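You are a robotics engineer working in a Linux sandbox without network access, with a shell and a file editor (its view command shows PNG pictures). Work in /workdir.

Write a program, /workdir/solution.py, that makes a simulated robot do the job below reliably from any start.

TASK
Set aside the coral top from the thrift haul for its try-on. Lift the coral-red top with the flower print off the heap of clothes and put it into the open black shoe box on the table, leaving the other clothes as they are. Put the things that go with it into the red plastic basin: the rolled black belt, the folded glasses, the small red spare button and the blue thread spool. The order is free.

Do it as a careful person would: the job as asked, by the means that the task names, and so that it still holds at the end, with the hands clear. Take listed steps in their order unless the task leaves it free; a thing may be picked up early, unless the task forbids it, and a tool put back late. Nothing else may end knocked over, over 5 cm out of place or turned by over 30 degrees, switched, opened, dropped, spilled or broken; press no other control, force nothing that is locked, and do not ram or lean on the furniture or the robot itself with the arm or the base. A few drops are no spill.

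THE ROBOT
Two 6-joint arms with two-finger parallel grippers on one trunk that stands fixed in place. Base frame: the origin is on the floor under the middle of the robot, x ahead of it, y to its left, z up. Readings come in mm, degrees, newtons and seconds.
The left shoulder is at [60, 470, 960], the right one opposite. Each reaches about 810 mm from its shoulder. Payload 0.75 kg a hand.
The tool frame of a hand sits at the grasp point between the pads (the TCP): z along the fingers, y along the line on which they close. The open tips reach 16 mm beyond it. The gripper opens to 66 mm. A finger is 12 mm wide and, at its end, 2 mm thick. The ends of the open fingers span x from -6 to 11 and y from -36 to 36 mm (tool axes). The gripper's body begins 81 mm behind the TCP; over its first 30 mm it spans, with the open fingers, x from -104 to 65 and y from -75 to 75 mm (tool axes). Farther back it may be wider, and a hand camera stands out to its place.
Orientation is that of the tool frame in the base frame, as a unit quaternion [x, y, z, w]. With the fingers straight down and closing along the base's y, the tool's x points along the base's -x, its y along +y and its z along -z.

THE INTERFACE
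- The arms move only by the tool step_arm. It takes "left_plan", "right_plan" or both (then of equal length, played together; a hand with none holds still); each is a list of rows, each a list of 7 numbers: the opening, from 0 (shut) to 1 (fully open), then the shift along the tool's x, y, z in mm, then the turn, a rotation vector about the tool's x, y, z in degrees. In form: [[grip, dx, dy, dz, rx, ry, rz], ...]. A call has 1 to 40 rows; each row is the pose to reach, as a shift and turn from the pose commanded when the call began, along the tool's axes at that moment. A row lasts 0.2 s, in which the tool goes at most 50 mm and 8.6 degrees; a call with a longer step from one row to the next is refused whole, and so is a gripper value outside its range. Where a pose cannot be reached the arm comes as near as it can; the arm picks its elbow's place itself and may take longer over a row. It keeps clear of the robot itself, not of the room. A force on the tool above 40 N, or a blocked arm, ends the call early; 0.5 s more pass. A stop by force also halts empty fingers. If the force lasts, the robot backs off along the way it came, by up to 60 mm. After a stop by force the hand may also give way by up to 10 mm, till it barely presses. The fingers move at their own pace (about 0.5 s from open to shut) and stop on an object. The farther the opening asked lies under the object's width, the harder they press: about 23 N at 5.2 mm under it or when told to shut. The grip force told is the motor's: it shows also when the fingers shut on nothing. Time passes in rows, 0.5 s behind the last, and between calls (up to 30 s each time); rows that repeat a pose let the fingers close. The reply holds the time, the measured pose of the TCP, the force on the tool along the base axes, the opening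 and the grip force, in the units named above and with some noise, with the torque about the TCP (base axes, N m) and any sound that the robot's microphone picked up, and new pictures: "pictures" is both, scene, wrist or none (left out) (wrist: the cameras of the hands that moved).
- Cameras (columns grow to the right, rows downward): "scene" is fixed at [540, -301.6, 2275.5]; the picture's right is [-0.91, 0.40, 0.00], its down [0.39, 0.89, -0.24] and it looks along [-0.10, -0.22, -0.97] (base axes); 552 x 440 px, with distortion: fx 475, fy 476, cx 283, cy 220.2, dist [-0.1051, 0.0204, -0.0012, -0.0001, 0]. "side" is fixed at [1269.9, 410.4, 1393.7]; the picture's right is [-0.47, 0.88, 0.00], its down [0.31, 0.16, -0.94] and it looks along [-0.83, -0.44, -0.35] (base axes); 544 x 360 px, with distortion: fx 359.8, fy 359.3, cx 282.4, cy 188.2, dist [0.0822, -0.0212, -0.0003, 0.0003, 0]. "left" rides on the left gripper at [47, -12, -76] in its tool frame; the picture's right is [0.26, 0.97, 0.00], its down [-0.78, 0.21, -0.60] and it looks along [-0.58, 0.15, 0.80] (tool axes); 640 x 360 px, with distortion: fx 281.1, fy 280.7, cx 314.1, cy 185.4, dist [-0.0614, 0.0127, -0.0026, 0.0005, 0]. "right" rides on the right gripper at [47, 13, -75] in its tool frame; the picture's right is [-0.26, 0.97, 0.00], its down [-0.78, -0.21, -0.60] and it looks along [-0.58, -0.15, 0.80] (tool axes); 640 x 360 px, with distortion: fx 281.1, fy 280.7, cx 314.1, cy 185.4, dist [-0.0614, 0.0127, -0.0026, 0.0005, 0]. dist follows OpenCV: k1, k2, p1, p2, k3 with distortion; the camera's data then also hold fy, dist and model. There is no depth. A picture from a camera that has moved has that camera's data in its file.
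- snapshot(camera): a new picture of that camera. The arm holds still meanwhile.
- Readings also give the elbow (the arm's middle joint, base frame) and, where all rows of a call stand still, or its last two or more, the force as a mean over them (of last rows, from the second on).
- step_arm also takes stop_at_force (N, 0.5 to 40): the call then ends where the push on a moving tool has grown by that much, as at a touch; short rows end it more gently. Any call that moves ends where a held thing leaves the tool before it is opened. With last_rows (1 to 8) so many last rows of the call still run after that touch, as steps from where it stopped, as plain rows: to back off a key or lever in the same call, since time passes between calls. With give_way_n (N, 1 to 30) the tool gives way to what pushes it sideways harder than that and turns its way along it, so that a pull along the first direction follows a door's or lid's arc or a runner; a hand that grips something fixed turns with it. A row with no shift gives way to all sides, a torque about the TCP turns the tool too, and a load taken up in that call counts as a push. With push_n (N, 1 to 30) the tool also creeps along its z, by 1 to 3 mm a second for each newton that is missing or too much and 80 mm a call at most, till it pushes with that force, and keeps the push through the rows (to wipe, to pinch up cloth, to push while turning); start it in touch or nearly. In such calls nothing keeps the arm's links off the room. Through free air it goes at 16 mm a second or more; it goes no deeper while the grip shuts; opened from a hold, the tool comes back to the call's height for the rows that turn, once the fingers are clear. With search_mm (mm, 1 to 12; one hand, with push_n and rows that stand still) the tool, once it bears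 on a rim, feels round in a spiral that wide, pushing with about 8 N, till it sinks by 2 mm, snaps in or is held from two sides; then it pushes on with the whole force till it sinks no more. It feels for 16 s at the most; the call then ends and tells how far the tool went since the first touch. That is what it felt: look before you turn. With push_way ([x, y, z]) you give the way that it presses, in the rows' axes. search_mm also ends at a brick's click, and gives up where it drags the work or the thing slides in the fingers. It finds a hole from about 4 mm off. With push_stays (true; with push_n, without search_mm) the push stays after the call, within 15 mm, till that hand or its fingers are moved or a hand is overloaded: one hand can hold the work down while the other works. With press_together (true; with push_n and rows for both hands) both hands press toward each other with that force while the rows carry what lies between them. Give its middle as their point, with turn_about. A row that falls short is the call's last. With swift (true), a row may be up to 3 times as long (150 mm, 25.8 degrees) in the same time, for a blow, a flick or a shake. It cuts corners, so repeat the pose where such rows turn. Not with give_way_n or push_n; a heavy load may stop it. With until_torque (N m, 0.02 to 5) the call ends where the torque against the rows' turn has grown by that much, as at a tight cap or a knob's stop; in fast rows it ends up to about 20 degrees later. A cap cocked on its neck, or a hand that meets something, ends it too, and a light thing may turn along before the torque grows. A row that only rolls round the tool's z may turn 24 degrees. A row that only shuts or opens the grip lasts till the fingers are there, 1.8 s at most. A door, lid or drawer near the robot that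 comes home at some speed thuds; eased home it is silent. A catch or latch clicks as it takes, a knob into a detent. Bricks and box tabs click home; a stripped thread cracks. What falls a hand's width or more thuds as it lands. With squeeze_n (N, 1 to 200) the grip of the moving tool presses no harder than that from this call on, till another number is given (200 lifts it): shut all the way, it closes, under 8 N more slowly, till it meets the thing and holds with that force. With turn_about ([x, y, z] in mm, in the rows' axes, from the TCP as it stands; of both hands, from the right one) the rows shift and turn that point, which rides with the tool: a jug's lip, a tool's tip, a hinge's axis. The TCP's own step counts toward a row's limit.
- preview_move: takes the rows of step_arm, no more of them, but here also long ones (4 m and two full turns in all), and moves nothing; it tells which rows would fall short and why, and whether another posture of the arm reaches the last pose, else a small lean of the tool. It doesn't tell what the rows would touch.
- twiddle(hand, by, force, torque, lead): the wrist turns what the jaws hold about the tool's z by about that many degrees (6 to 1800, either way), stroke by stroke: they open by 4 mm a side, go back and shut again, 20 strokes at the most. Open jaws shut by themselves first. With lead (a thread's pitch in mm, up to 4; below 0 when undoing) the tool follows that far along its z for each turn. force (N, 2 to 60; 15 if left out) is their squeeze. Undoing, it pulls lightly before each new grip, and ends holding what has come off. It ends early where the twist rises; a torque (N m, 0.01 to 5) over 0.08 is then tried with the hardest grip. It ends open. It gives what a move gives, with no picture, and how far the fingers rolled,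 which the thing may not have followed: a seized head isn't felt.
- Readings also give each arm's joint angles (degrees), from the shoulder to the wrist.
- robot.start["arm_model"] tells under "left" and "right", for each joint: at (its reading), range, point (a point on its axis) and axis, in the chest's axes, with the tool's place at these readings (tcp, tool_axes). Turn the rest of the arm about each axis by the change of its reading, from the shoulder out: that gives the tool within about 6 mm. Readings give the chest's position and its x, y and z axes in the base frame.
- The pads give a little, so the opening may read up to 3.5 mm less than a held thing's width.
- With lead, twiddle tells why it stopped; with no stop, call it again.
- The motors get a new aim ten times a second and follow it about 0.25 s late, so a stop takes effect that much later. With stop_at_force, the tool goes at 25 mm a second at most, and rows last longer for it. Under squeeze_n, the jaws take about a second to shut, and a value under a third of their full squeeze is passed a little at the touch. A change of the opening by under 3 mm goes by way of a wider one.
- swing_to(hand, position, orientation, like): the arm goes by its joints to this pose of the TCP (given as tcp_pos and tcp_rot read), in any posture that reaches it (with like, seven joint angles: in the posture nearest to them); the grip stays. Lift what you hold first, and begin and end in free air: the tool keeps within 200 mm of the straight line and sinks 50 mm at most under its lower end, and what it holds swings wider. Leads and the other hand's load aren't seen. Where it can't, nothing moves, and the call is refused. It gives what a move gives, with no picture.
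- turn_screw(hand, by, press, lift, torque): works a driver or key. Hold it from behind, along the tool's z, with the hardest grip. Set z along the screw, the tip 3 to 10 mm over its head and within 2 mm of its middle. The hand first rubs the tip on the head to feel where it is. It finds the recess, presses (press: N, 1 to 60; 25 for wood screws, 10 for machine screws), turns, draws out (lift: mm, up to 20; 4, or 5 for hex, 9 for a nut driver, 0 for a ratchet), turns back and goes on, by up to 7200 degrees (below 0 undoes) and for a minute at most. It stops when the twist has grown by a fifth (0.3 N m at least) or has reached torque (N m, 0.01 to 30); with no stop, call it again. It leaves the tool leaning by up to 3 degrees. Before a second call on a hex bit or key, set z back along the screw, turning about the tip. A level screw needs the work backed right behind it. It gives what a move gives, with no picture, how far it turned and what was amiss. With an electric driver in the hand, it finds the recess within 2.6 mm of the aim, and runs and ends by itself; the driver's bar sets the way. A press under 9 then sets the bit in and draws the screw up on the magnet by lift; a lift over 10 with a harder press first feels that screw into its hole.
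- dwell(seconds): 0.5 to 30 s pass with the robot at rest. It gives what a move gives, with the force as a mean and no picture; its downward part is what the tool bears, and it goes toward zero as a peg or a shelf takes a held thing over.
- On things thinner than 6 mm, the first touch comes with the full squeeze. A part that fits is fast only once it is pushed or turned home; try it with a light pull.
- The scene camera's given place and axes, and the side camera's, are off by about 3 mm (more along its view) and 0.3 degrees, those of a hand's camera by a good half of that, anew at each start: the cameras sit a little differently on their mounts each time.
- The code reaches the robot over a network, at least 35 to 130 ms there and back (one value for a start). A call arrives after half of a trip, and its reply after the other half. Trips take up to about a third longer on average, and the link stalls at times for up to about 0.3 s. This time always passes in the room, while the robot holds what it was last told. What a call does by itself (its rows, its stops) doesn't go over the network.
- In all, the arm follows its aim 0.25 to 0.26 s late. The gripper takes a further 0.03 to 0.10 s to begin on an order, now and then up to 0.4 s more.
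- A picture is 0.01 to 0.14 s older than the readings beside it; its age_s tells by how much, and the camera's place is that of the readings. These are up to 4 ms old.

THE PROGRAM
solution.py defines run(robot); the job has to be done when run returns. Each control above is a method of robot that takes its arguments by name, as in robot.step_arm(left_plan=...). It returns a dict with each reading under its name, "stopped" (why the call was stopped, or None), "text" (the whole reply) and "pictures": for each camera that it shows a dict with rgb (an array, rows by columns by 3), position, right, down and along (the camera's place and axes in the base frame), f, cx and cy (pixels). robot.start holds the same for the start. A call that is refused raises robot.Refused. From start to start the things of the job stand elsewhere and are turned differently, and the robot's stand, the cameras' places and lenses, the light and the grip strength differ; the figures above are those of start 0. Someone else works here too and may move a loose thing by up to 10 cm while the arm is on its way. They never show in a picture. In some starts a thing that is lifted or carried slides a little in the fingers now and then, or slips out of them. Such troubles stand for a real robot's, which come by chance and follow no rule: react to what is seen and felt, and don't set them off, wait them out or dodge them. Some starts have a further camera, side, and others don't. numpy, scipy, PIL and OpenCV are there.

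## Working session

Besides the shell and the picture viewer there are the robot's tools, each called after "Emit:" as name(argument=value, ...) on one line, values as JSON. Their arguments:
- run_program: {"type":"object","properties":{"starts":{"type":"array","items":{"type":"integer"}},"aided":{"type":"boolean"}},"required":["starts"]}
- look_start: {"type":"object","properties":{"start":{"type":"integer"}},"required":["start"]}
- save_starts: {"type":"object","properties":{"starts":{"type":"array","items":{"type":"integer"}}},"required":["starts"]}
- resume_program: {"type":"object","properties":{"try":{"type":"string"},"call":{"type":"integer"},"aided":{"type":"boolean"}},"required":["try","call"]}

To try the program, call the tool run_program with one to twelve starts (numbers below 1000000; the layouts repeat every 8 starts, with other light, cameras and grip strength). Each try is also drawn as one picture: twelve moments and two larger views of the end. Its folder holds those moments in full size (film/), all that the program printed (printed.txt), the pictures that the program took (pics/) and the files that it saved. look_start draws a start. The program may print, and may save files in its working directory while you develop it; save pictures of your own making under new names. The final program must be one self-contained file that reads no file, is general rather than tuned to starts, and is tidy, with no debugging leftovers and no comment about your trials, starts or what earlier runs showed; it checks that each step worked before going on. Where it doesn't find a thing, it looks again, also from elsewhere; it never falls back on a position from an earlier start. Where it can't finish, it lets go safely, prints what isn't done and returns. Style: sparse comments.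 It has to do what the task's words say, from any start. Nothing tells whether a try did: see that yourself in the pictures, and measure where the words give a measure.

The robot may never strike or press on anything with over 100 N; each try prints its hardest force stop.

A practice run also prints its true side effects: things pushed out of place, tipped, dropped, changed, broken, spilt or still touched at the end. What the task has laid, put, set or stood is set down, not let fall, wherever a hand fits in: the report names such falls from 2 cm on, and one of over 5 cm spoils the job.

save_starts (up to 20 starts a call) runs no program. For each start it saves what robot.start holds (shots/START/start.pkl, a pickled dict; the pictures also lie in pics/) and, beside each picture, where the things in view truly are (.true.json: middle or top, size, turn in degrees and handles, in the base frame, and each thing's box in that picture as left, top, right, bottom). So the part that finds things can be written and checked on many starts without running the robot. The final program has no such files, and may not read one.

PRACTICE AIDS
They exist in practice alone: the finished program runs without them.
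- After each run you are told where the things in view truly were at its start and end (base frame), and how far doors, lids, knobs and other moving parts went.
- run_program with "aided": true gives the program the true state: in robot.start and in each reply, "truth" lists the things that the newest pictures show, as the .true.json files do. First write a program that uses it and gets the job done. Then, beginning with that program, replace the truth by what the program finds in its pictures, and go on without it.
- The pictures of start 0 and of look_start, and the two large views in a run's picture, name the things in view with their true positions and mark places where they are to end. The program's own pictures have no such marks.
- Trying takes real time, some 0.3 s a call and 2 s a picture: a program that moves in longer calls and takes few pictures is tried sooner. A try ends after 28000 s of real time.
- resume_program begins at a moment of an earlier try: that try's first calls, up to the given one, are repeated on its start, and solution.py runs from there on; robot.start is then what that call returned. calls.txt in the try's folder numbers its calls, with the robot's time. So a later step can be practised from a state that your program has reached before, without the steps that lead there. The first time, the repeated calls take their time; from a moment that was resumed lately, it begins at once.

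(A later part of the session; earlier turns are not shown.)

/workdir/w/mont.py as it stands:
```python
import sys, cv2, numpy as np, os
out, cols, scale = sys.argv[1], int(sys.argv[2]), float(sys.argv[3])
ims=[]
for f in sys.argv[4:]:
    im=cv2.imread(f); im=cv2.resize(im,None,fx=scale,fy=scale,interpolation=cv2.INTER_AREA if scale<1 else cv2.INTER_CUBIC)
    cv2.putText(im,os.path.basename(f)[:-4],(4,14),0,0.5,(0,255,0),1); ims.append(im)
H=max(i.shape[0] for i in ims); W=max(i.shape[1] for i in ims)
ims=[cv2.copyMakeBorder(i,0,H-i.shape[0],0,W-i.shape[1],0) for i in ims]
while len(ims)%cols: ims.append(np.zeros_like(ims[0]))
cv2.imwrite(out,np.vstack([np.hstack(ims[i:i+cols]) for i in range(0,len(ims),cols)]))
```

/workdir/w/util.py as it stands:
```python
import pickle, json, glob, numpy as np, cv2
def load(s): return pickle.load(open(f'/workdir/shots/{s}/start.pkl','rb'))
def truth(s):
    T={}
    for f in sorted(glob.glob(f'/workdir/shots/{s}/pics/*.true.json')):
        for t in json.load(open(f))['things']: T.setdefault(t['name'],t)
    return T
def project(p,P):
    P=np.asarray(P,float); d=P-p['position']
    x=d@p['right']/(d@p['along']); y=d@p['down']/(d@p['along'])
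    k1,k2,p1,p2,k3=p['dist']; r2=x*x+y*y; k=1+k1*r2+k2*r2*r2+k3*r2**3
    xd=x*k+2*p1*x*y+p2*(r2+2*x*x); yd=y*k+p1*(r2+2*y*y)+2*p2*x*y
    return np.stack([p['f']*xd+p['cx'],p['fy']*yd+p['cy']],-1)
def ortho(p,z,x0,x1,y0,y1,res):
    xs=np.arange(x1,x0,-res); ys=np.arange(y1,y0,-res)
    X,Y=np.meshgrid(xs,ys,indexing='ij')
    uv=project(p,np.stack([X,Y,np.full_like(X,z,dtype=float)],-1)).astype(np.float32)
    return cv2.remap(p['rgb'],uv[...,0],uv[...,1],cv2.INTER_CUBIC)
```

Emit:
run_program(starts=[1,7,12], aided=true)

```text
start 1: the program ran to its end; ended at 32 s after 17 calls; force stops 0; side effects: none; picture: runs/004_start1/film.png
truly, at the start (base frame, mm): rolled belt middle [451.0, 739.0, 779.0], turned 119.0 degrees; red plastic basin middle [630.0, 480.0, 798.0], turned -90.0 degrees; folded glasses middle [400.0, 560.0, 781.0], turned 0.0 degrees; button middle [433.0, 640.0, 762.0], turned 0.0 degrees; thread spool middle [685.0, 719.0, 781.0], turned -166.0 degrees; coral print fleece top middle [494.0, -132.0, 850.0], its own corners (two of the hem, then the upper outer ends) [[592.0, 3.0, 842.0], [608.0, -8.0, 830.0], [591.0, -66.0, 851.0], [577.0, -58.0, 853.0]], the middle of its top edge [580.0, -212.0, 816.0], 33% lying open; shoe box middle [441.0, 332.0, 820.0], turned -91.0 degrees; white sleeveless blouse middle [466.0, -179.0, 778.0], its own corners (two of the hem, then the upper outer ends) [[645.0, 10.0, 761.0], [286.0, -31.0, 719.0], [313.0, -44.0, 784.0], [596.0, -19.0, 771.0]], the middle of its top edge [453.0, -56.0, 789.0], 56% lying open; navy vest top middle [456.0, -160.0, 772.0], its own corners (two of the hem, then the upper outer ends) [[274.0, -237.0, 684.0], [593.0, -330.0, 709.0], [557.0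, -329.0, 762.0], [283.0, -231.0, 746.0]], the middle of its top edge [422.0, -262.0, 770.0], 58% lying open; taupe knitted tank middle [514.0, -127.0, 804.0], its own corners (two of the hem, then the upper outer ends) [[403.0, -258.0, 780.0], [411.0, -269.0, 794.0], [460.0, -238.0, 804.0], [448.0, -227.0, 807.0]], the middle of its top edge [590.0, -209.0, 823.0], 34% lying open; denim shorts middle [484.0, -105.0, 822.0], its own corners (two of the hem, then the upper outer ends) [[339.0, -230.0, 790.0], [334.0, -226.0, 791.0], [432.0, 26.0, 805.0], [434.0, 26.0, 799.0]], the middle of its top edge [596.0, 20.0, 801.0], 51% lying open; yellow halter top middle [386.0, -74.0, 792.0], its own corners [[279.0, -43.0, 631.0], [275.0, -84.0, 631.0], [537.0, -214.0, 821.0], [557.0, 29.0, 844.0]], 99% lying open
truly, at the end (base frame, mm): rolled belt middle [451.0, 739.0, 779.0], turned 119.0 degrees; red plastic basin middle [630.0, 480.0, 798.0], turned -90.0 degrees; folded glasses middle [400.0, 560.0, 781.0], turned 0.0 degrees; button middle [433.0, 640.0, 762.0], turned 0.0 degrees; thread spool middle [685.0, 719.0, 781.0], turned -166.0 degrees; coral print fleece top middle [494.0, -132.0, 850.0], its own corners (two of the hem, then the upper outer ends) [[592.0, 3.0, 842.0], [608.0, -8.0, 830.0], [591.0, -66.0, 851.0], [577.0, -58.0, 853.0]], the middle of its top edge [580.0, -212.0, 816.0], 33% lying open; shoe box middle [441.0, 332.0, 820.0], turned -91.0 degrees; plastic yellow quince middle [809.0, 436.0, 871.0], turned -75.0 degrees; white sleeveless blouse middle [466.0, -179.0, 778.0], its own corners (two of the hem, then the upper outer ends) [[645.0, 10.0, 761.0], [286.0, -31.0, 719.0], [313.0, -44.0, 784.0], [596.0, -19.0, 771.0]], the middle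 of its top edge [453.0, -56.0, 789.0], 56% lying open; plastic lime middle [868.0, 476.0, 869.0], turned -97.0 degrees; navy vest top middle [456.0, -160.0, 772.0], its own corners (two of the hem, then the upper outer ends) [[274.0, -237.0, 684.0], [593.0, -330.0, 709.0], [557.0, -329.0, 762.0], [283.0, -231.0, 746.0]], the middle of its top edge [422.0, -262.0, 770.0], 58% lying open; taupe knitted tank middle [514.0, -127.0, 804.0], its own corners (two of the hem, then the upper outer ends) [[403.0, -258.0, 780.0], [411.0, -269.0, 794.0], [460.0, -238.0, 804.0], [448.0, -227.0, 807.0]], the middle of its top edge [590.0, -209.0, 823.0], 34% lying open; plastic orange middle [873.0, 416.0, 928.0], turned -99.0 degrees; plastic mango middle [932.0, 525.0, 903.0], turned -68.0 degrees; denim shorts middle [484.0, -105.0, 822.0], its own corners (two of the hem, then the upper outer ends) [[339.0, -230.0, 790.0], [334.0, -226.0, 791.0], [432.0, 26.0, 805.0], [434.0, 26.0, 799.0]], the middle of its top edge [596.0, 20.0, 801.0], 51% lying open; plastic green guava middle [815.0, 366.0, 870.0], turned -96.0 degrees
26.5, 24.1, 0.0, 68.3, 0.4, 88.2, -0.2] stop=None
477,0,940,0,0 t=8.0 real=2.7 cmd=[487.2 681.6 940. ] err=[ 0.9 -0.3  2.9] rerr=[-0.3 -0.2 -0. ] F=[5.0, 3.4, 7.4] gap=66.0 gf=0.0 q=[-26.4, 25.7, 0.0, 76.2, 0.4, 78.1, -0.2] stop=None
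477,0,900,0,0 t=9.2 real=2.2 cmd=[487.2 681.6 900. ] err=[1.4 0.2 3.1] rerr=[-0.3 -0.3  0.1] F=[4.3, 2.2, 5.6] gap=66.0 gf=0.0 q=[-26.4, 28.0, 0.0, 80.3, 0.5, 71.7, -0.2] stop=None
477,0,860,0,0 t=10.6 real=2.6 cmd=[487.2 681.6 860. ] err=[ 2.  -0.3  2.9] rerr=[-0.4 -0.2  0.1] F=[4.2, 3.1, 6.1] gap=66.0 gf=0.0 q=[-26.4, 30.9, 0.0, 83.5, 0.5, 65.6, -0.2] stop=None
417,0,880,-10,0 t=11.9 real=3.3 cmd=[433.4 654.9 880. ] err=[  1.8  -1.1 -13.2] rerr=[-1.   0.6  0.3] F=[17.0, 7.0, -3.6] gap=66.0 gf=0.1 q=[-26.4, 27.0, 0.0, 90.2, 0.6, 73.8, -0.1] stop=None
477,0,900,0,0 t=13.3 real=2.9 cmd=[487.2 681.6 900. ] err=[-2.1 -3.2 -2.3] rerr=[-0.8  0.5 -0. ] F=[-16.3, -8.1, -0.9] gap=66.0 gf=0.1 q=[-26.3, 28.0, 0.0, 81.4, 0.5, 71.5, -0.1] stop=None
517,0,900,0,45 t=15.5 real=4.4 cmd=[523.  699.3 900. ] err=[ 0.1 -2.8 -2.6] rerr=[-0.6 -0.1  0.2] F=[-20.7, -10.9, -2.4] gap=66.0 gf=0.0 q=[-26.3, 36.0, 0.0, 67.5, 0.6, 76.6, -44.9] stop=None
517,0,900,0,90 t=17.7 real=3.8 cmd=[523.  699.3 900. ] err=[ 0.  -2.5 -2.1] rerr=[-0.6  0.1  0.1] F=[-13.5, -7.0, -1.1] gap=66.0 gf=0.1 q=[-26.3, 36.1, 0.0, 67.3, 0.5, 76.8, -90.1] stop=None
517,0,900,0,0 t=21.1 real=6.3 cmd=[523.  699.3 900. ] err=[ 0.5 -2.6 -2.3] rerr=[-0.7 -0.  -0.5] F=[-6.9, -3.1, 0.9] gap=66.0 gf=0.0 q=[-26.3, 36.3, 0.0, 67.1, 0.7, 77.0, -0.6] stop=None
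517,0,900,0,-45 t=23.2 real=4.3 cmd=[523.  699.3 900. ] err=[ 0.1 -2.7 -2.5] rerr=[-0.8  0.1 -0.5] F=[-8.3, -3.8, 0.2] gap=66.0 gf=0.1 q=[-26.4, 36.3, 0.0, 67.1, 0.7, 77.1, 44.3] stop=None
517,0,900,0,-90 t=25.4 real=4.7 cmd=[523.  699.3 900. ] err=[ 0.1 -2.4 -2.5] rerr=[-0.7  0.2 -0.3] F=[-7.0, -2.9, 1.5] gap=66.0 gf=0.2 q=[-26.4, 36.3, 0.0, 67.0, 0.6, 77.1, 89.6] stop=None
517,0,900,0,0 t=28.8 real=5.5 cmd=[523.  699.3 900. ] err=[-0.2 -1.4 -2.2] rerr=[-0.4  0.4  0.1] F=[-10.6, -4.9, 0.1] gap=66.0 gf=0.0 q=[-26.4, 36.3, 0.0, 66.9, 0.3, 77.3, 0.0] stop=None
477,0,900,15,0 t=30.2 real=3.4 cmd=[487.2 681.6 900. ] err=[ -0.4  -1.3 -15. ] rerr=[-1.4  1.6  0.1] F=[16.9, 9.6, -1.5] gap=66.0 gf=0.0 q=[-26.5, 21.4, 0.0, 96.0, 0.7, 49.8, -0.4] stop=None
517,0,950,-10,0 t=32.0 real=3.2 cmd=[523.  699.3 950. ] err=[ 0.8 -1.9 -2.9] rerr=[-0.8  0.1 -0.2] F=[-28.9, -14.7, -8.6] gap=66.0 gf=0.0 q=[-26.3, 44.5, 0.0, 43.4, 0.5, 102.6, -0.1] stop=None

start 7: the program ran to its end; ended at 32 s after 17 calls; force stops 0; side effects: none; picture: runs/004_start7/film.png
truly, at the start (base frame, mm): rolled belt middle [582.0, -432.0, 779.0], turned -24.0 degrees; red plastic basin middle [573.0, -743.0, 798.0], turned -135.0 degrees; folded glasses middle [460.0, -530.0, 781.0], turned 136.0 degrees; button middle [656.0, -637.0, 762.0], turned 33.0 degrees; thread spool middle [664.0, -520.0, 781.0], turned 166.0 degrees; coral print fleece top middle [44.0, -1079.0, 850.0], its own corners (two of the hem, then the upper outer ends) [[209.0, -1053.0, 842.0], [213.0, -1072.0, 830.0], [159.0, -1101.0, 851.0], [155.0, -1085.0, 853.0]], the middle of its top edge [48.0, -1196.0, 816.0], 33% lying open; shoe box middle [335.0, -714.0, 820.0], turned -136.0 degrees
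truly, at the end (base frame, mm): rolled belt middle [549.0, -501.0, 779.0], turned -31.0 degrees; red plastic basin middle [573.0, -743.0, 798.0], turned -135.0 degrees; folded glasses middle [460.0, -530.0, 781.0], turned 136.0 degrees; button middle [656.0, -637.0, 762.0], turned 33.0 degrees; thread spool middle [664.0, -520.0, 781.0], turned 166.0 degrees; coral print fleece top middle [44.0, -1079.0, 850.0], its own corners (two of the hem, then the upper outer ends) [[209.0, -1053.0, 842.0], [213.0, -1072.0, 830.0], [159.0, -1101.0, 851.0], [155.0, -1085.0, 853.0]], the middle of its top edge [48.0, -1196.0, 816.0], 33% lying open; shoe box middle [335.0, -714.0, 820.0], turned -136.0 degrees; plastic yellow quince middle [669.0, -900.0, 871.0], turned -120.0 degrees; plastic lime middle [738.0, -914.0, 869.0], turned -142.0 degrees; plastic green guava middle [623.0, -954.0, 870.0], turned -141.0 degrees; plastic orange middle [700.0, -959.0, 928.0], turned -144.0 degrees; plastic mango middle [818.0, -924.0, 903.0], turned -113.0 degrees
, 37.7, 0.0, 101.0, -0.2] stop=None
537,0,940,0,0 t=8.2 real=2.6 cmd=[ 594.2 -525.5  940. ] err=[ -0.4   0.6 -15.5] rerr=[0.3 2.3 0.2] F=[25.6, -3.0, 1.1] gap=66.0 gf=0.1 q=[-5.9, 42.1, 0.0, 51.4, 0.1, 88.8, -0.1] stop=None
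537,0,900,0,0 t=9.4 real=2.2 cmd=[ 594.2 -525.5  900. ] err=[-0.7  0.2 -8.7] rerr=[0.2 1.4 0.1] F=[15.5, -1.8, 3.7] gap=66.0 gf=0.1 q=[-5.9, 42.2, 0.0, 57.7, 0.1, 81.6, -0.1] stop=None
537,0,860,0,0 t=10.6 real=2.6 cmd=[ 594.2 -525.5  860. ] err=[ 0.5 -0.3  3.6] rerr=[ 0.1 -0.   0.1] F=[3.5, -0.4, 6.2] gap=66.0 gf=0.2 q=[-6.0, 42.8, 0.0, 61.9, 0.1, 75.4, -0.1] stop=None
477,0,880,-10,0 t=12.1 real=3.4 cmd=[ 534.5 -519.3  880. ] err=[ -2.5   0.4 -18.7] rerr=[ 0.5  1.8 -0.1] F=[20.8, -1.3, -5.0] gap=66.0 gf=0.2 q=[-6.0, 38.4, 0.0, 71.4, 0.3, 82.1, -0.1] stop=None
537,0,900,0,0 t=13.5 real=3.0 cmd=[ 594.2 -525.5  900. ] err=[-3.1 -0.1 -0.4] rerr=[ 0.3  0.7 -0. ] F=[-21.7, 2.3, -1.6] gap=66.0 gf=0.2 q=[-6.1, 40.7, 0.0, 58.8, 0.2, 81.3, -0.2] stop=None
577,0,900,0,45 t=15.8 real=4.3 cmd=[ 634.  -529.7  900. ] err=[-1.  -0.5 -2.2] rerr=[0.2 0.4 0.1] F=[-31.4, 3.1, -3.1] gap=66.0 gf=0.1 q=[-6.1, 54.1, 0.0, 34.0, 0.2, 92.4, 44.7] stop=None
577,0,900,0,90 t=18.0 real=4.8 cmd=[ 634.  -529.7  900. ] err=[-0.3 -0.2 -2.1] rerr=[0.1 0.4 0.1] F=[-0.4, -0.3, 2.2] gap=66.0 gf=0.0 q=[-6.0, 54.3, 0.0, 33.5, 0.2, 92.5, 89.7] stop=None
577,0,900,0,0 t=21.4 real=5.7 cmd=[ 634.  -529.7  900. ] err=[ 0.2 -0.1 -3.2] rerr=[ 0.1  0.5 -0.4] F=[-3.2, -0.7, 1.3] gap=66.0 gf=0.1 q=[-6.0, 54.8, 0.0, 32.8, 0.1, 93.0, 0.3] stop=None
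577,0,900,0,-45 t=23.6 real=4.5 cmd=[ 634.  -529.7  900. ] err=[ 0.4  0.3 -1.7] rerr=[ 0.2  0.4 -0.3] F=[-8.7, 1.9, 0.9] gap=66.0 gf=0.1 q=[-6.0, 54.8, 0.0, 32.6, 0.2, 93.1, -44.8] stop=None
577,0,900,0,-90 t=25.8 real=4.5 cmd=[ 634.  -529.7  900. ] err=[ 0.2  0.1 -0.8] rerr=[ 0.3  0.6 -0.4] F=[-30.8, 3.4, -3.9] gap=66.0 gf=0.1 q=[-6.0, 54.9, 0.0, 32.2, 0.1, 93.5, -89.7] stop=None
577,0,900,0,0 t=29.2 real=5.4 cmd=[ 634.  -529.7  900. ] err=[-0.7  0.3 -8.8] rerr=[0.3 1.  0.4] F=[7.2, -1.2, 1.9] gap=66.0 gf=0.1 q=[-6.0, 55.0, 0.0, 33.5, 0.2, 92.5, -0.5] stop=None
537,0,900,15,0 t=30.7 real=3.6 cmd=[ 594.2 -525.5  900. ] err=[ -1.4   1.1 -19.9] rerr=[0.6 2.7 0.1] F=[21.8, -1.0, -1.9] gap=66.0 gf=0.0 q=[-5.9, 32.7, 0.0, 77.9, 0.3, 57.1, -0.2] stop=None
577,0,950,-10,0 t=32.2 real=2.9 cmd=[ 634.  -529.7  950. ] err=[-12.2   1.6 -16.3] rerr=[-0.4 -5.6 -0.1] F=[-15.8, 1.4, -0.7] gap=66.0 gf=0.0 q=[-6.0, 59.2, 0.0, 17.3, 0.2, 108.0, 0.0] stop=None

start 12: the program ran to its end; ended at 32 s after 17 calls; force stops 0; side effects: none; picture: runs/004_start12/film.png
truly, at the start (base frame, mm): rolled belt middle [443.0, 727.0, 779.0], turned 94.0 degrees; red plastic basin middle [630.0, 480.0, 798.0], turned -90.0 degrees; folded glasses middle [400.0, 560.0, 781.0], turned 0.0 degrees; button middle [535.0, 629.0, 762.0], turned 142.0 degrees; thread spool middle [641.0, 704.0, 781.0], turned 20.0 degrees; coral print fleece top middle [494.0, -132.0, 850.0], its own corners (two of the hem, then the upper outer ends) [[592.0, 3.0, 842.0], [608.0, -8.0, 830.0], [591.0, -66.0, 851.0], [577.0, -58.0, 853.0]], the middle of its top edge [580.0, -212.0, 816.0], 33% lying open; shoe box middle [441.0, 332.0, 820.0], turned -91.0 degrees; white sleeveless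 blouse middle [466.0, -179.0, 778.0], its own corners (two of the hem, then the upper outer ends) [[645.0, 10.0, 761.0], [286.0, -31.0, 719.0], [313.0, -44.0, 784.0], [596.0, -19.0, 771.0]], the middle of its top edge [453.0, -56.0, 789.0], 56% lying open; navy vest top middle [456.0, -160.0, 772.0], its own corners (two of the hem, then the upper outer ends) [[274.0, -237.0, 684.0], [593.0, -330.0, 709.0], [557.0, -329.0, 762.0], [283.0, -231.0, 746.0]], the middle of its top edge [422.0, -262.0, 770.0], 58% lying open; taupe knitted tank middle [514.0, -127.0, 804.0], its own corners (two of the hem, then the upper outer ends) [[403.0, -258.0, 780.0], [411.0, -269.0, 794.0], [460.0, -238.0, 804.0], [448.0, -227.0, 807.0]], the middle of its top edge [590.0, -209.0, 823.0], 34% lying open; denim shorts middle [484.0, -105.0, 822.0], its own corners (two of the hem, then the upper outer ends) [[339.0, -230.0, 790.0], [334.0, -226.0, 791.0], [432.0, 26.0, 805.0], [434.0, 26.0, 799.0]], the middle of its top edge [596.0, 20.0, 801.0], 51% lying open; yellow halter top middle [386.0, -74.0, 792.0], its own corners [[279.0, -43.0, 631.0], [275.0, -84.0, 631.0], [537.0, -214.0, 821.0], [557.0, 29.0, 844.0]], 99% lying open
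truly, at the end (base frame, mm): rolled belt middle [443.0, 727.0, 779.0], turned 94.0 degrees; red plastic basin middle [630.0, 480.0, 798.0], turned -90.0 degrees; folded glasses middle [400.0, 560.0, 781.0], turned 0.0 degrees; button middle [535.0, 629.0, 762.0], turned 142.0 degrees; thread spool middle [641.0, 704.0, 781.0], turned 20.0 degrees; coral print fleece top middle [494.0, -132.0, 850.0], its own corners (two of the hem, then the upper outer ends) [[592.0, 3.0, 842.0], [608.0, -8.0, 830.0], [591.0, -66.0, 851.0], [577.0, -58.0, 853.0]], the middle of its top edge [580.0, -212.0, 816.0], 33% lying open; shoe box middle [441.0, 332.0, 820.0], turned -91.0 degrees; plastic yellow quince middle [809.0, 436.0, 871.0], turned -75.0 degrees; white sleeveless blouse middle [466.0, -179.0, 778.0], its own corners (two of the hem, then the upper outer ends) [[645.0, 10.0, 761.0], [286.0, -31.0, 719.0], [313.0, -44.0, 784.0], [596.0, -19.0, 771.0]], the middle of its top edge [453.0, -56.0, 789.0], 56% lying open; plastic lime middle [868.0, 476.0, 869.0], turned -97.0 degrees; navy vest top middle [456.0, -160.0, 772.0], its own corners (two of the hem, then the upper outer ends) [[274.0, -237.0, 684.0], [593.0, -330.0, 709.0], [557.0, -329.0, 762.0], [283.0, -231.0, 746.0]], the middle of its top edge [422.0, -262.0, 770.0], 58% lying open; plastic orange middle [873.0, 416.0, 928.0], turned -99.0 degrees; plastic mango middle [932.0, 525.0, 903.0], turned -68.0 degrees; taupe knitted tank middle [514.0, -127.0, 804.0], its own corners (two of the hem, then the upper outer ends) [[403.0, -258.0, 780.0], [411.0, -269.0, 794.0], [460.0, -238.0, 804.0], [448.0, -227.0, 807.0]], the middle of its top edge [590.0, -209.0, 823.0], 34% lying open; plastic green guava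 middle [815.0, 366.0, 870.0], turned -96.0 degrees; denim shorts middle [484.0, -105.0, 822.0], its own corners (two of the hem, then the upper outer ends) [[339.0, -230.0, 790.0], [334.0, -226.0, 791.0], [432.0, 26.0, 805.0], [434.0, 26.0, 799.0]], the middle of its top edge [596.0, 20.0, 801.0], 51% lying open
6.1 gf=0.0 q=[-24.3, 26.4, 0.0, 64.2, 0.4, 89.6, 0.0] stop=None
486,0,940,0,0 t=7.7 real=3.0 cmd=[503.2 670.2 940. ] err=[ 2.7 -0.4  5.4] rerr=[-0.2 -0.6  0.1] F=[2.1, 0.5, 5.6] gap=66.1 gf=0.1 q=[-24.3, 27.6, 0.0, 72.6, 0.4, 79.4, 0.0] stop=None
486,0,900,0,0 t=9.1 real=2.5 cmd=[503.2 670.2 900. ] err=[3.8 0.4 4.6] rerr=[-0.2 -0.5  0.2] F=[1.6, 0.8, 6.1] gap=66.1 gf=0.1 q=[-24.3, 29.9, 0.0, 76.8, 0.4, 72.9, 0.0] stop=None
486,0,860,0,0 t=10.2 real=2.2 cmd=[503.2 670.2 860. ] err=[4.6 0.8 5.6] rerr=[-0.1 -0.6  0.2] F=[2.0, 0.8, 5.1] gap=66.1 gf=0.1 q=[-24.3, 32.7, 0.0, 79.8, 0.4, 67.1, 0.0] stop=None
426,0,880,-10,0 t=11.8 real=3.0 cmd=[448.5 645.5 880. ] err=[  2.1   1.4 -13.9] rerr=[-1.   1.2  0.3] F=[17.2, 7.0, -5.6] gap=66.1 gf=0.0 q=[-24.6, 29.3, 0.0, 86.6, 0.4, 75.7, -0.1] stop=None
486,0,900,0,0 t=13.1 real=3.4 cmd=[503.2 670.2 900. ] err=[-0.2  0.7  2.5] rerr=[-0.5  0.4 -0.1] F=[-15.8, -8.0, 0.4] gap=66.1 gf=0.1 q=[-24.6, 29.9, 0.0, 77.1, 0.4, 73.5, -0.4] stop=None
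526,0,900,0,45 t=15.3 real=4.3 cmd=[539.7 686.7 900. ] err=[-1.5 -0.3  0.7] rerr=[-0.3  0.1  0.4] F=[-18.0, -7.6, 0.9] gap=66.1 gf=0.1 q=[-24.5, 38.0, 0.0, 63.4, 0.3, 78.8, -44.9] stop=None
526,0,900,0,90 t=17.5 real=4.0 cmd=[539.7 686.7 900. ] err=[-0.3  0.   0.8] rerr=[-0.3  0.   0.2] F=[-10.8, -5.4, -0.6] gap=66.1 gf=0.1 q=[-24.4, 38.2, 0.0, 63.1, 0.2, 78.9, -90.0] stop=None
526,0,900,0,0 t=20.9 real=6.1 cmd=[539.7 686.7 900. ] err=[0.4 0.1 0.5] rerr=[-0.2  0.1  0. ] F=[5.4, 3.5, 4.2] gap=66.1 gf=0.0 q=[-24.4, 38.4, 0.0, 62.8, 0.2, 78.9, -0.2] stop=None
526,0,900,0,-45 t=23.1 real=4.5 cmd=[539.7 686.7 900. ] err=[-0.1 -0.6  0.1] rerr=[-0.4 -0.  -0.3] F=[-10.2, -5.1, 0.5] gap=66.1 gf=0.1 q=[-24.4, 38.4, 0.0, 62.8, 0.4, 79.1, 44.5] stop=None
526,0,900,0,-90 t=25.2 real=4.5 cmd=[539.7 686.7 900. ] err=[ 0.1 -0.7 -1.9] rerr=[-0.4 -0.  -0.6] F=[-4.1, -2.5, 0.1] gap=66.1 gf=0.1 q=[-24.4, 38.4, 0.0, 63.2, 0.5, 78.6, 89.1] stop=None
526,0,900,0,0 t=28.6 real=5.2 cmd=[539.7 686.7 900. ] err=[ 0.6 -0.8 -0.1] rerr=[-0.5  0.1  0.5] F=[-13.6, -5.1, 0.0] gap=66.1 gf=0.0 q=[-24.4, 38.5, 0.0, 62.7, 0.4, 79.1, 0.3] stop=None
486,0,900,15,0 t=30.0 real=3.4 cmd=[503.2 670.2 900. ] err=[ -0.2  -0.8 -13.6] rerr=[-1.   1.6  0.1] F=[16.3, 8.7, -3.1] gap=66.1 gf=0.2 q=[-24.3, 22.9, 0.0, 93.4, 0.4, 50.7, -0.1] stop=None
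526,0,950,-10,0 t=31.8 real=3.2 cmd=[539.7 686.7 950. ] err=[ 1.4 -0.7  1.1] rerr=[-0.3 -0.2 -0.1] F=[-28.1, -12.9, -7.5] gap=66.1 gf=0.0 q=[-24.3, 48.3, 0.0, 35.4, 0.4, 106.3, 0.0] stop=None
```

```bash
cd /workdir; ls runs; cd runs/004_start1/pics; python3 /workdir/w/mont.py /workdir/w/a.png 4 0.7 $(ls *_left.png | sed -n 2,17p)
```

```text
002_start2
003_start0
004_start1
004_start12
004_start7
```

View /workdir/w/a.png

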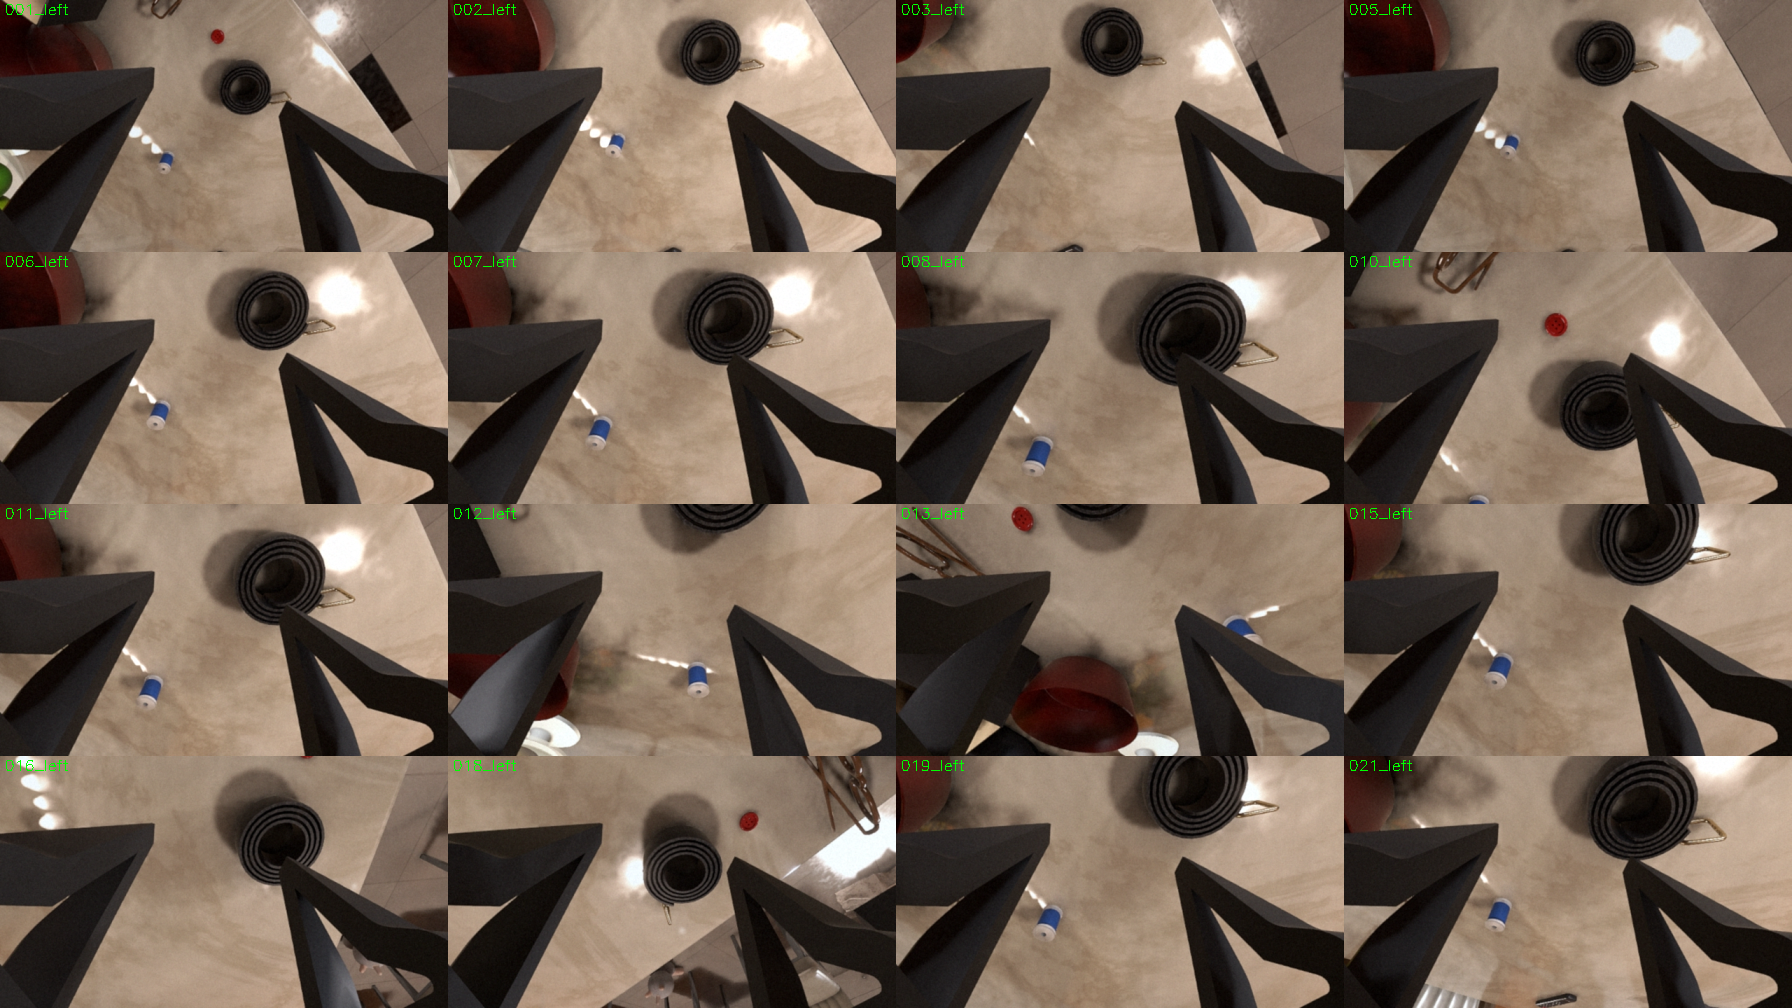

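```bash
cd /workdir; cat > w/ba.py <<'E'
import sys; sys.path.insert(0,'/workdir/w')
from util import *
from scipy.spatial.transform import Rotation as Rot
from scipy.optimize import least_squares
from scipy import ndimage as ni
from scipy.sparse import lil_matrix
def norm(p,uv):
    K=np.array([[p['f'],0,p['cx']],[0,p['fy'],p['cy']],[0,0,1]])
    n=cv2.undistortPointsIter(np.asarray(uv,float).reshape(-1,1,2),K,np.array(p['dist']),None,None,(3,30,1e-9)).reshape(-1,2)
    return np.c_[n,np.ones(len(n))]
def fixed(p,tcp,x):
    R=Rot.from_rotvec(x[:3],degrees=True).as_matrix(); q=dict(p)
    q['position']=tcp+R@(p['position']-tcp)+x[3:6]
    for k in('right','down','along'): q[k]=R@p[k]
    return q
def hit(p,n,z):
    d=n@np.array([p['right'],p['down'],p['along']]); return p['position']+d*((z-p['position'][2])/d[:,2])[:,None]
def tex(p):
    rgb=p['rgb'].astype(np.float32); g=cv2.GaussianBlur(rgb.mean(2),(0,0),1)
    med=np.median(rgb[100:350,280:380].reshape(-1,3),0)
    c=cv2.GaussianBlur(rgb,(0,0),1); ch=c/(c.sum(2,keepdims=True)+1)
    ok=(np.abs(ch-med/med.sum()).sum(2)<0.08)&(g>0.6*med.mean())&(g<1.3*med.mean())
    ok=cv2.erode(ok.astype(np.uint8),np.ones((9,9)),borderValue=0)
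    return np.log(g+5),ok
def rect(p,t,ok,c,res=1.5,N=400):
    xs=c[0]+(np.arange(N)-N/2)*res; ys=c[1]+(np.arange(N)-N/2)*res
    X,Y=np.meshgrid(xs,ys); P=np.stack([X,Y,np.full_like(X,760)],-1)
    d=P-p['position']; fr=(d@p['along'])/np.linalg.norm(d,axis=2)>0.55
    uv=project(p,P).astype(np.float32)
    g=cv2.remap(t,uv[...,0],uv[...,1],cv2.INTER_LINEAR); m=(cv2.remap(ok,uv[...,0],uv[...,1],cv2.INTER_NEAREST)*fr*(np.linalg.norm(d,axis=2)<520)).astype(np.float32)
    lo=cv2.GaussianBlur(g*m,(0,0),5)/(cv2.GaussianBlur(m,(0,0),5)+1e-4)
    return cv2.GaussianBlur((g-lo)*m,(0,0),0.8),m,P
def match(A,B,S,h=16):
    a,ma,P=A; b,mb,_=B; out=[]; N=len(a)
    for i in range(h+S,N-h-S,20):
        for j in range(h+S,N-h-S,20):
            if ma[i-h:i+h,j-h:j+h].mean()<0.9 or mb[i-h:i+h,j-h:j+h].mean()<0.7: continue
            r=cv2.matchTemplate(b[i-h-S:i+h+S,j-h-S:j+h+S],a[i-h:i+h,j-h:j+h],cv2.TM_CCOEFF_NORMED)
            _,v,_,(x,y)=cv2.minMaxLoc(r)
            if v<0.6 or min(x,y)==0 or max(x,y)==2*S: continue
            dx=0.5*(r[y,x-1]-r[y,x+1])/(r[y,x-1]-2*v+r[y,x+1]); dy=0.5*(r[y-1,x]-r[y+1,x])/(r[y-1,x]-2*v+r[y+1,x])
            out.append((P[i,j],P[i,j]+1.5*np.array([x-S+dx,y-S+dy,0])))
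    return np.array(out)
def main(run):
    L=pickle.load(open(f'/workdir/runs/{run}/log.pkl','rb')); V=[]
    for tag,cp,cR,r in L:
        for side in('left','right'):
            if side in r['pictures']: V.append((tag,r['pictures'][side],np.array(r[side+'_tcp_pos']),r,side))
    T={t['name']:t for t in V[0][3]['truth']}; c=V[1][2]+[60,0,0]
    anch=[]
    for k,(tag,p,tcp,r,side) in enumerate(V):
        f=p['rgb'].astype(float)
        for n,m in(('button',(f[...,0]>2*f[...,1])&(f[...,0]>60)),('thread spool',(f[...,2]>1.4*f[...,0])&(f[...,2]>50))):
            u=project(p,T[n]['centre']); l,nn=ni.label(m)
            for i in range(1,nn+1):
                yy,xx=np.nonzero(l==i)
                if n=='button' and 60<len(yy)<1500 and np.hypot(xx.mean()-u[0],yy.mean()-u[1])<35 and yy.min()>2: anch.append((k,norm(p,[xx.mean(),yy.mean()]),np.array(T[n]['centre'])+[0,0,1]))
                if n!='button' and 100<len(yy)<3000 and np.hypot(xx.mean()-u[0],yy.mean()-u[1])<35 and 0.45<len(yy)/(28*28*(281/np.linalg.norm(p['position']-T[n]['centre']))**2) and yy.max()<355: 
                    C=np.array(T[n]['centre']); d=p['position']-C; d[2]=0; anch.append((k,norm(p,[xx.mean(),yy.mean()]),C+d/np.linalg.norm(d)*9.5))
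    X=np.zeros((len(V),6)); TX=[tex(v[1]) for v in V]
    for S in(16,8,4):
        F=[fixed(v[1],v[2],x) for v,x in zip(V,X)]; Rr=[rect(f,*t,c) for f,t in zip(F,TX)]; M=[]
        for i in range(len(V)):
            for j in range(i):
                m=match(Rr[i],Rr[j],S)
                if len(m)>3: M.append((i,j,norm(F[i],project(F[i],m[:,0])),norm(F[j],project(F[j],m[:,1]))))
        def res(x):
            x=x.reshape(-1,6); F=[fixed(v[1],v[2],xx) for v,xx in zip(V,x)]
            o=[(hit(F[i],a,760)-hit(F[j],b,760))[:,:2].ravel() for i,j,a,b in M]
            o+=[(hit(F[k],n,P[2])[0]-P)[:2]*(2 if P[2]<770 else 0.7) for k,n,P in anch]
            o.append(((x-x.mean(0))*[.03,.03,.03,.03,.03,.03]).ravel()); o.append(x.mean(0)[3:]*0.02)
            return np.concatenate(o)
        s=least_squares(res,X.ravel(),loss='soft_l1',f_scale=0.5,max_nfev=25); X=s.x.reshape(-1,6)
    print(run,len(M),len(s.fun),np.median(np.abs(s.fun)),len(anch))
    for v,x in zip(V,X):
        R=Rot.from_quat(v[3][v[4]+'_tcp_rot']).as_matrix()
        print(f'{v[0]:18s} rot {x[:3].round(1)} tool {(R.T@x[:3]).round(1)} pos {x[3:].round(1)}')
    pickle.dump(X,open(f'/workdir/runs/{run}/X.pkl','wb'))
if __name__=='__main__':
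    np.set_printoptions(suppress=True)
    for r in sys.argv[1:]: main(r)
E
time python3 w/ba.py 004_start1 004_start7 004_start12
```

```text
004_start1 112 5341 0.2168231343887328 17
417,0,1020,0,0     rot [-4.6  3.9 12.7] tool [  2.5   5.5 -12.7] pos [ 130.4   14.6 -133.2]
477,0,1000,0,0     rot [-4.6  3.9 12.7] tool [  2.4   5.4 -12.8] pos [ 104.3   10.  -126.2]
477,8,1000,0,0     rot [-5.3  3.1 12.2] tool [  2.8   5.4 -12.2] pos [ 108.4  -16.3 -127.4]
477,0,1000,0,0     rot [-4.7  3.8 12.6] tool [  2.6   5.4 -12.7] pos [ 103.9    9.8 -126.3]
477,0,940,0,0      rot [-4.3  3.6 12.9] tool [  2.2   5.1 -12.9] pos [ 101.9    8.3 -105. ]
477,0,900,0,0      rot [-4.1  3.4 13. ] tool [  2.1   4.8 -13.1] pos [100.9   7.9 -89.2]
477,0,860,0,0      rot [-4.   3.2 13.2] tool [  2.1   4.5 -13.2] pos [100.3   7.2 -73.3]
417,0,880,-10,0    rot [-3.5  3.4 13.3] tool [  4.1   4.5 -12.8] pos [120.5   6.5 -74.4]
477,0,900,0,0      rot [-4.1  3.5 13.1] tool [  2.3   4.8 -13.1] pos [102.6   7.9 -87. ]
517,0,900,0,45     rot [-4.3  3.2 12.7] tool [  5.1   1.5 -12.7] pos [ 93.1  -7.6 -87.1]
517,0,900,0,90     rot [-10.3   3.4  11.7] tool [  7.5  -7.7 -11.7] pos [ 86.2 -17.2 -75.5]
517,0,900,0,0      rot [-4.3  3.5 13. ] tool [  2.4   4.9 -13. ] pos [ 84.4   5.  -87.4]
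517,0,900,0,-45    rot [-4.3  3.6 13. ] tool [ -1.8   5.2 -13.1] pos [ 69.6   8.8 -87.3]
517,0,900,0,-90    rot [-5.3 36.5  3.3] tool [-35.1 -11.2  -3.8] pos [ 75.4   5.9 -65.9]
517,0,900,0,0      rot [-4.3  3.5 12.9] tool [  2.4   5.  -12.9] pos [ 84.3   4.8 -87.3]
477,0,900,15,0     rot [-3.9  3.3 13.2] tool [ -1.    4.6 -13.4] pos [107.2  12.7 -79.4]
517,0,950,-10,0    rot [-4.5  3.9 12.5] tool [  4.6   5.4 -11.9] pos [  80.     2.5 -108.5]
004_start7 104 7969 0.22071687672246298 12
477,0,1020,0,0     rot [4.6 1.6 3. ] tool [-4.4  2.1 -3. ] pos [ 41.2 -35.  -80.9]
537,0,1000,0,0     rot [4.5 1.7 3.5] tool [-4.3  2.1 -3.5] pos [ 26.3 -32.6 -77.5]
537,8,1000,0,0     rot [4.2 2.3 3.2] tool [-4.3  2.2 -3.2] pos [ 23.6 -49.3 -76.1]
537,0,1000,0,0     rot [4.3 1.9 3.5] tool [-4.1  2.3 -3.5] pos [ 25.7 -32.5 -76.6]
537,0,940,0,0      rot [4.7 1.5 2.5] tool [-4.4  2.  -2.7] pos [ 23.8 -32.6 -58.8]
537,0,900,0,0      rot [4.5 1.3 2.1] tool [-4.3  1.8 -2.2] pos [ 23.8 -32.6 -50.5]
537,0,860,0,0      rot [4.3 1.3 1.8] tool [-4.2  1.8 -1.8] pos [ 23.2 -32.6 -43. ]
477,0,880,-10,0    rot [ 3.   1.4 -1. ] tool [-2.9  1.7  0.4] pos [ 7.4 -0.4 -5.8]
537,0,900,0,0      rot [4.5 1.4 2.1] tool [-4.3  1.9 -2.2] pos [ 24.8 -32.5 -52.3]
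577,0,900,0,45     rot [4.2 1.6 2.8] tool [-1.3  4.3 -2.8] pos [  9.3 -35.6 -52.2]
577,0,900,0,90     rot [4.  0.6 0.5] tool [ 1.   4.  -0.5] pos [ 1.8 -1.9 -3.8]
577,0,900,0,0      rot [4.4 1.6 2.8] tool [-4.2  2.1 -2.9] pos [ 13.8 -30.4 -51.9]
577,0,900,0,-45    rot [4.5 1.6 3.1] tool [-4.5 -1.6 -3.2] pos [ 13.3 -23.7 -51.6]
577,0,900,0,-90    rot [4.5 1.8 3.1] tool [-2.3 -4.2 -3.2] pos [  8.  -17.9 -51.5]
577,0,900,0,0      rot [4.4 1.6 2.8] tool [-4.2  2.1 -2.9] pos [ 13.5 -30.4 -50.1]
537,0,900,15,0     rot [3.8 1.4 1.2] tool [-3.8  1.8 -0.4] pos [ 27.4 -34.8 -45.5]
577,0,950,-10,0    rot [4.6 3.2 3.7] tool [-4.   3.7 -4. ] pos [ 11.9 -31.  -66.8]
004_start12 0 147 0.2914340702715897 21
426,0,1020,0,0     rot [-2.5  2.5 -0.4] tool [1.3 3.2 0.3] pos [ 116.3   10.6 -310.6]
486,0,1000,0,0     rot [-2.6  2.8 -0.3] tool [1.2 3.7 0.2] pos [  63.3  -12.4 -293.7]
486,8,1000,0,0     rot [-3.2  2.6 -0.6] tool [1.3 3.9 0.6] pos [  88.5  -60.9 -294.2]
486,0,1000,0,0     rot [-2.6  2.8 -0.3] tool [1.2 3.7 0.3] pos [  62.4  -11.8 -293. ]
486,0,940,0,0      rot [-16.1  14.1  -5.2] tool [ 8.9 19.5  5. ] pos [  49.8  -18.1 -218.4]
486,0,900,0,0      rot [-15.9  13.6  -6.3] tool [ 8.9 19.   6.1] pos [  47.3  -19.1 -178.2]
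486,0,860,0,0      rot [-16.8  12.9  -8.2] tool [10.  18.8  8. ] pos [  44.8  -18.8 -136.6]
426,0,880,-10,0    rot [-11.5   7.1 -10. ] tool [ 5.4 11.3 11.2] pos [  83.    -3.3 -149. ]
486,0,900,0,0      rot [-15.5  13.1  -6.7] tool [ 8.7 18.4  6.6] pos [  50.1  -19.9 -177. ]
526,0,900,0,45     rot [-11.4  17.2  -5.2] tool [16.6 12.2  5.1] pos [  26.6  -56.9 -173.2]
526,0,900,0,90     rot [-4.7 13.2 -2.8] tool [14.   1.2  2.8] pos [  13.1  -80.8 -172.9]
526,0,900,0,0      rot [-34.   47.3  -2.5] tool [11.5 57.1  2.3] pos [  61.1   -4.9 -196. ]
526,0,900,0,-45    rot [-1.3  2.8  0.2] tool [-2.1  2.3 -0.2] pos [   0.4  -10.6 -202. ]
526,0,900,0,-90    rot [-0.4  2.8  0.1] tool [-2.7 -0.7 -0.2] pos [ -32.6  -18.5 -198.4]
526,0,900,0,0      rot [-34.   47.3  -2.4] tool [11.  57.2  2.1] pos [  60.5   -4.2 -195.4]
486,0,900,15,0     rot [-39.4  50.   -3.3] tool [15.5 61.8 -0.5] pos [ 112.7   21.4 -162.9]
526,0,950,-10,0    rot [-1.3  1.9 -0.1] tool [0.4 2.3 0.2] pos [  16.4  -32.1 -253.9]
real	0m49.052s
user	1m17.195s
sys	0m0.604s
```

```bash
cd /workdir; python3 - <<'E'
s=open('w/ba.py').read()
s=s.replace("o=[(hit(F[i],a,760)-hit(F[j],b,760))[:,:2].ravel() for i,j,a,b in M]","o=[np.r_[pix(F[j],hit(F[i],a,760),b),pix(F[i],hit(F[j],b,760),a)]*0.7 for i,j,a,b in M]")
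s=s.replace("o+=[(hit(F[k],n,P[2])[0]-P)[:2]*(2 if P[2]<770 else 0.7) for k,n,P in anch]","o+=[pix(F[k],P[None],n)*(2 if P[2]<770 else 0.7) for k,n,P in anch]")
s=s.replace("[.03,.03,.03,.03,.03,.03]","[.3,.3,.3,.15,.15,.15]").replace("x.mean(0)[3:]*0.02","x.mean(0)[3:]*0.1")
s=s.replace("def tex(p):","def pix(p,P,n):\n    d=(P-p['position'])@np.array([p['right'],p['down'],p['along']]).T\n    return (281*(d[:,:2]/d[:,2:]-n[:,:2])).ravel()\ndef tex(p):")
open('w/ba.py','w').write(s)
E
time python3 w/ba.py 004_start1 004_start7 004_start12
```

```text
004_start1 118 17643 0.19366394124003053 17
417,0,1020,0,0     rot [-2.8  2.8  1.1] tool [ 1.3  3.7 -1.1] pos [ 3.3 -4.3 -3.7]
477,0,1000,0,0     rot [-2.8  2.9  1. ] tool [ 1.2  3.8 -1.1] pos [ 3.4 -4.2 -3.6]
477,8,1000,0,0     rot [-3.1  2.1  0.8] tool [ 1.4  3.5 -0.8] pos [ 2.9 -5.  -6.1]
477,0,1000,0,0     rot [-3.1  2.8  0.9] tool [ 1.5  3.9 -0.9] pos [ 2.8 -2.9 -3. ]
477,0,940,0,0      rot [-2.7  3.   1.2] tool [ 1.1  3.9 -1.2] pos [ 3.4 -4.3 -3.8]
477,0,900,0,0      rot [-2.9  2.9  1.4] tool [ 1.3  3.9 -1.4] pos [ 2.8 -3.7 -2.8]
477,0,860,0,0      rot [-2.7  2.9  1.6] tool [ 1.1  3.8 -1.6] pos [ 3.2 -4.4 -3.3]
417,0,880,-10,0    rot [-2.   3.2  2.1] tool [ 0.8  3.7 -2.1] pos [ 4.7 -7.2 -1.6]
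477,0,900,0,0      rot [-2.7  3.   1.4] tool [ 1.1  3.9 -1.4] pos [ 3.5 -4.4 -2.9]
517,0,900,0,45     rot [-2.7  2.6  1.3] tool [ 3.4  1.6 -1.3] pos [ 3.1 -5.5 -4. ]
517,0,900,0,90     rot [-3.6  2.7  1.2] tool [ 4.  -2.  -1.2] pos [ 2.5 -5.4 -1.7]
517,0,900,0,0      rot [-2.8  2.9  1.2] tool [ 1.2  3.8 -1.2] pos [ 2.6 -4.1 -3.5]
517,0,900,0,-45    rot [-2.8  2.9  1.2] tool [-1.8  3.6 -1.2] pos [ 1.2 -3.4 -3.5]
517,0,900,0,-90    rot [-3.1  3.9  1.1] tool [-4.9  1.1 -1.2] pos [ 1.7 -4.5 -2.6]
517,0,900,0,0      rot [-2.8  2.9  1.2] tool [ 1.2  3.8 -1.2] pos [ 2.6 -3.8 -3.6]
477,0,900,15,0     rot [-2.9  2.9  1.5] tool [ 0.9  3.9 -1.8] pos [ 3.7 -2.6 -5.6]
517,0,950,-10,0    rot [-2.7  3.   0.8] tool [ 1.2  3.9 -0.6] pos [ 1.4 -4.1 -2.2]
004_start7 106 16541 0.14814309641813994 12
477,0,1020,0,0     rot [5.  0.3 2.3] tool [-4.9  0.8 -2.3] pos [-5.  -4.7  2. ]
537,0,1000,0,0     rot [4.7 0.4 2.6] tool [-4.6  0.9 -2.7] pos [-4.6 -3.3  2.2]
537,8,1000,0,0     rot [4.7 1.1 2.6] tool [-4.7  1.  -2.6] pos [-5.9 -4.2  3. ]
537,0,1000,0,0     rot [4.7 0.6 2.8] tool [-4.6  1.1 -2.8] pos [-4.5 -3.6  2.8]
537,0,940,0,0      rot [4.9 0.5 1.7] tool [-4.7  1.  -1.9] pos [-3.9 -2.9  2. ]
537,0,900,0,0      rot [4.7 0.5 1.3] tool [-4.6  1.  -1.4] pos [-3.6 -2.5  1.9]
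537,0,860,0,0      rot [4.5 0.5 0.9] tool [-4.4  1.  -0.9] pos [-3.8 -1.8  1.8]
477,0,880,-10,0    rot [5.1 1.1 0.8] tool [-4.7  1.6 -1.8] pos [-2.  -3.2  4.5]
537,0,900,0,0      rot [4.7 0.5 1.3] tool [-4.6  1.  -1.3] pos [-3.5 -2.2  1.9]
577,0,900,0,45     rot [4.5 0.4 2.1] tool [-2.5  3.8 -2.1] pos [-2.8  0.1  1.7]
577,0,900,0,90     rot [5.1 0.2 2.4] tool [ 0.7  5.  -2.4] pos [-3.  -2.5  1.6]
577,0,900,0,0      rot [4.7 0.6 2.1] tool [-4.6  1.1 -2.1] pos [-4.1 -2.2  1.9]
577,0,900,0,-45    rot [4.6 0.6 2.1] tool [-4.  -2.4 -2.2] pos [-3.5 -4.6  1.7]
577,0,900,0,-90    rot [4.4 0.9 2.1] tool [-1.4 -4.3 -2.1] pos [-1.3 -5.1  2.3]
577,0,900,0,0      rot [4.7 0.6 2. ] tool [-4.6  1.1 -2.1] pos [-4.5 -2.1  2.5]
537,0,900,15,0     rot [4.  0.6 0.4] tool [-3.9  1.   0.5] pos [-4.2 -3.6  0.3]
577,0,950,-10,0    rot [4.9 2.1 2.9] tool [-4.4  2.6 -3.2] pos [-9.2 -2.9 -4.7]
004_start12 136 23555 0.09933304415051954 21
426,0,1020,0,0     rot [1.7 0.5 2.1] tool [-1.8 -0.2 -2.1] pos [ 1.7 -3.1  1.8]
486,0,1000,0,0     rot [1.7 0.6 2.1] tool [-1.8 -0.1 -2.1] pos [ 2.3 -3.2  1.7]
486,8,1000,0,0     rot [1.5 0.8 2. ] tool [-1.7 -0.1 -2. ] pos [ 1.5 -2.5  3.6]
486,0,1000,0,0     rot [1.7 0.6 2.1] tool [-1.8 -0.1 -2.1] pos [ 2.  -2.9  1.4]
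486,0,940,0,0      rot [1.5 0.6 1.9] tool [-1.6 -0.1 -1.9] pos [ 1.4 -1.9  1.9]
486,0,900,0,0      rot [1.5 0.5 1.8] tool [-1.6 -0.2 -1.8] pos [ 1.3 -2.   1.2]
486,0,860,0,0      rot [1.3 0.3 1.7] tool [-1.4 -0.3 -1.7] pos [ 1.1 -1.4  1.3]
426,0,880,-10,0    rot [1.9 0.5 1.8] tool [-1.5 -0.3 -2.2] pos [ 1.7 -1.5  1.6]
486,0,900,0,0      rot [1.5 0.5 1.8] tool [-1.5 -0.2 -1.8] pos [ 1.2 -1.7  1.6]
526,0,900,0,45     rot [1.3 0.5 1.8] tool [-1.1  0.9 -1.8] pos [ 0.9 -1.2  1.2]
526,0,900,0,90     rot [1.4 0.8 1.7] tool [ 0.2  1.6 -1.7] pos [ 1.6 -0.9  1.2]
526,0,900,0,0      rot [1.6 0.5 1.9] tool [-1.6 -0.2 -1.9] pos [ 1.1 -1.8  0.9]
526,0,900,0,-45    rot [1.8 0.5 1.8] tool [-1.1 -1.5 -1.8] pos [ 0.9 -1.9  0.7]
526,0,900,0,-90    rot [2.1 0.6 1.8] tool [ 0.3 -2.1 -1.9] pos [ 1.  -2.4  0.2]
526,0,900,0,0      rot [1.5 0.5 1.9] tool [-1.6 -0.2 -1.9] pos [ 1.  -1.8  1. ]
486,0,900,15,0     rot [0.8 0.2 1.6] tool [-1.2 -0.1 -1.4] pos [ 1.  -2.1  1.8]
526,0,950,-10,0    rot [2.  0.8 2.2] tool [-1.8 -0.1 -2.5] pos [ 1.9 -2.5  0.6]
real	1m1.857s
user	1m21.075s
sys	0m0.658s
```

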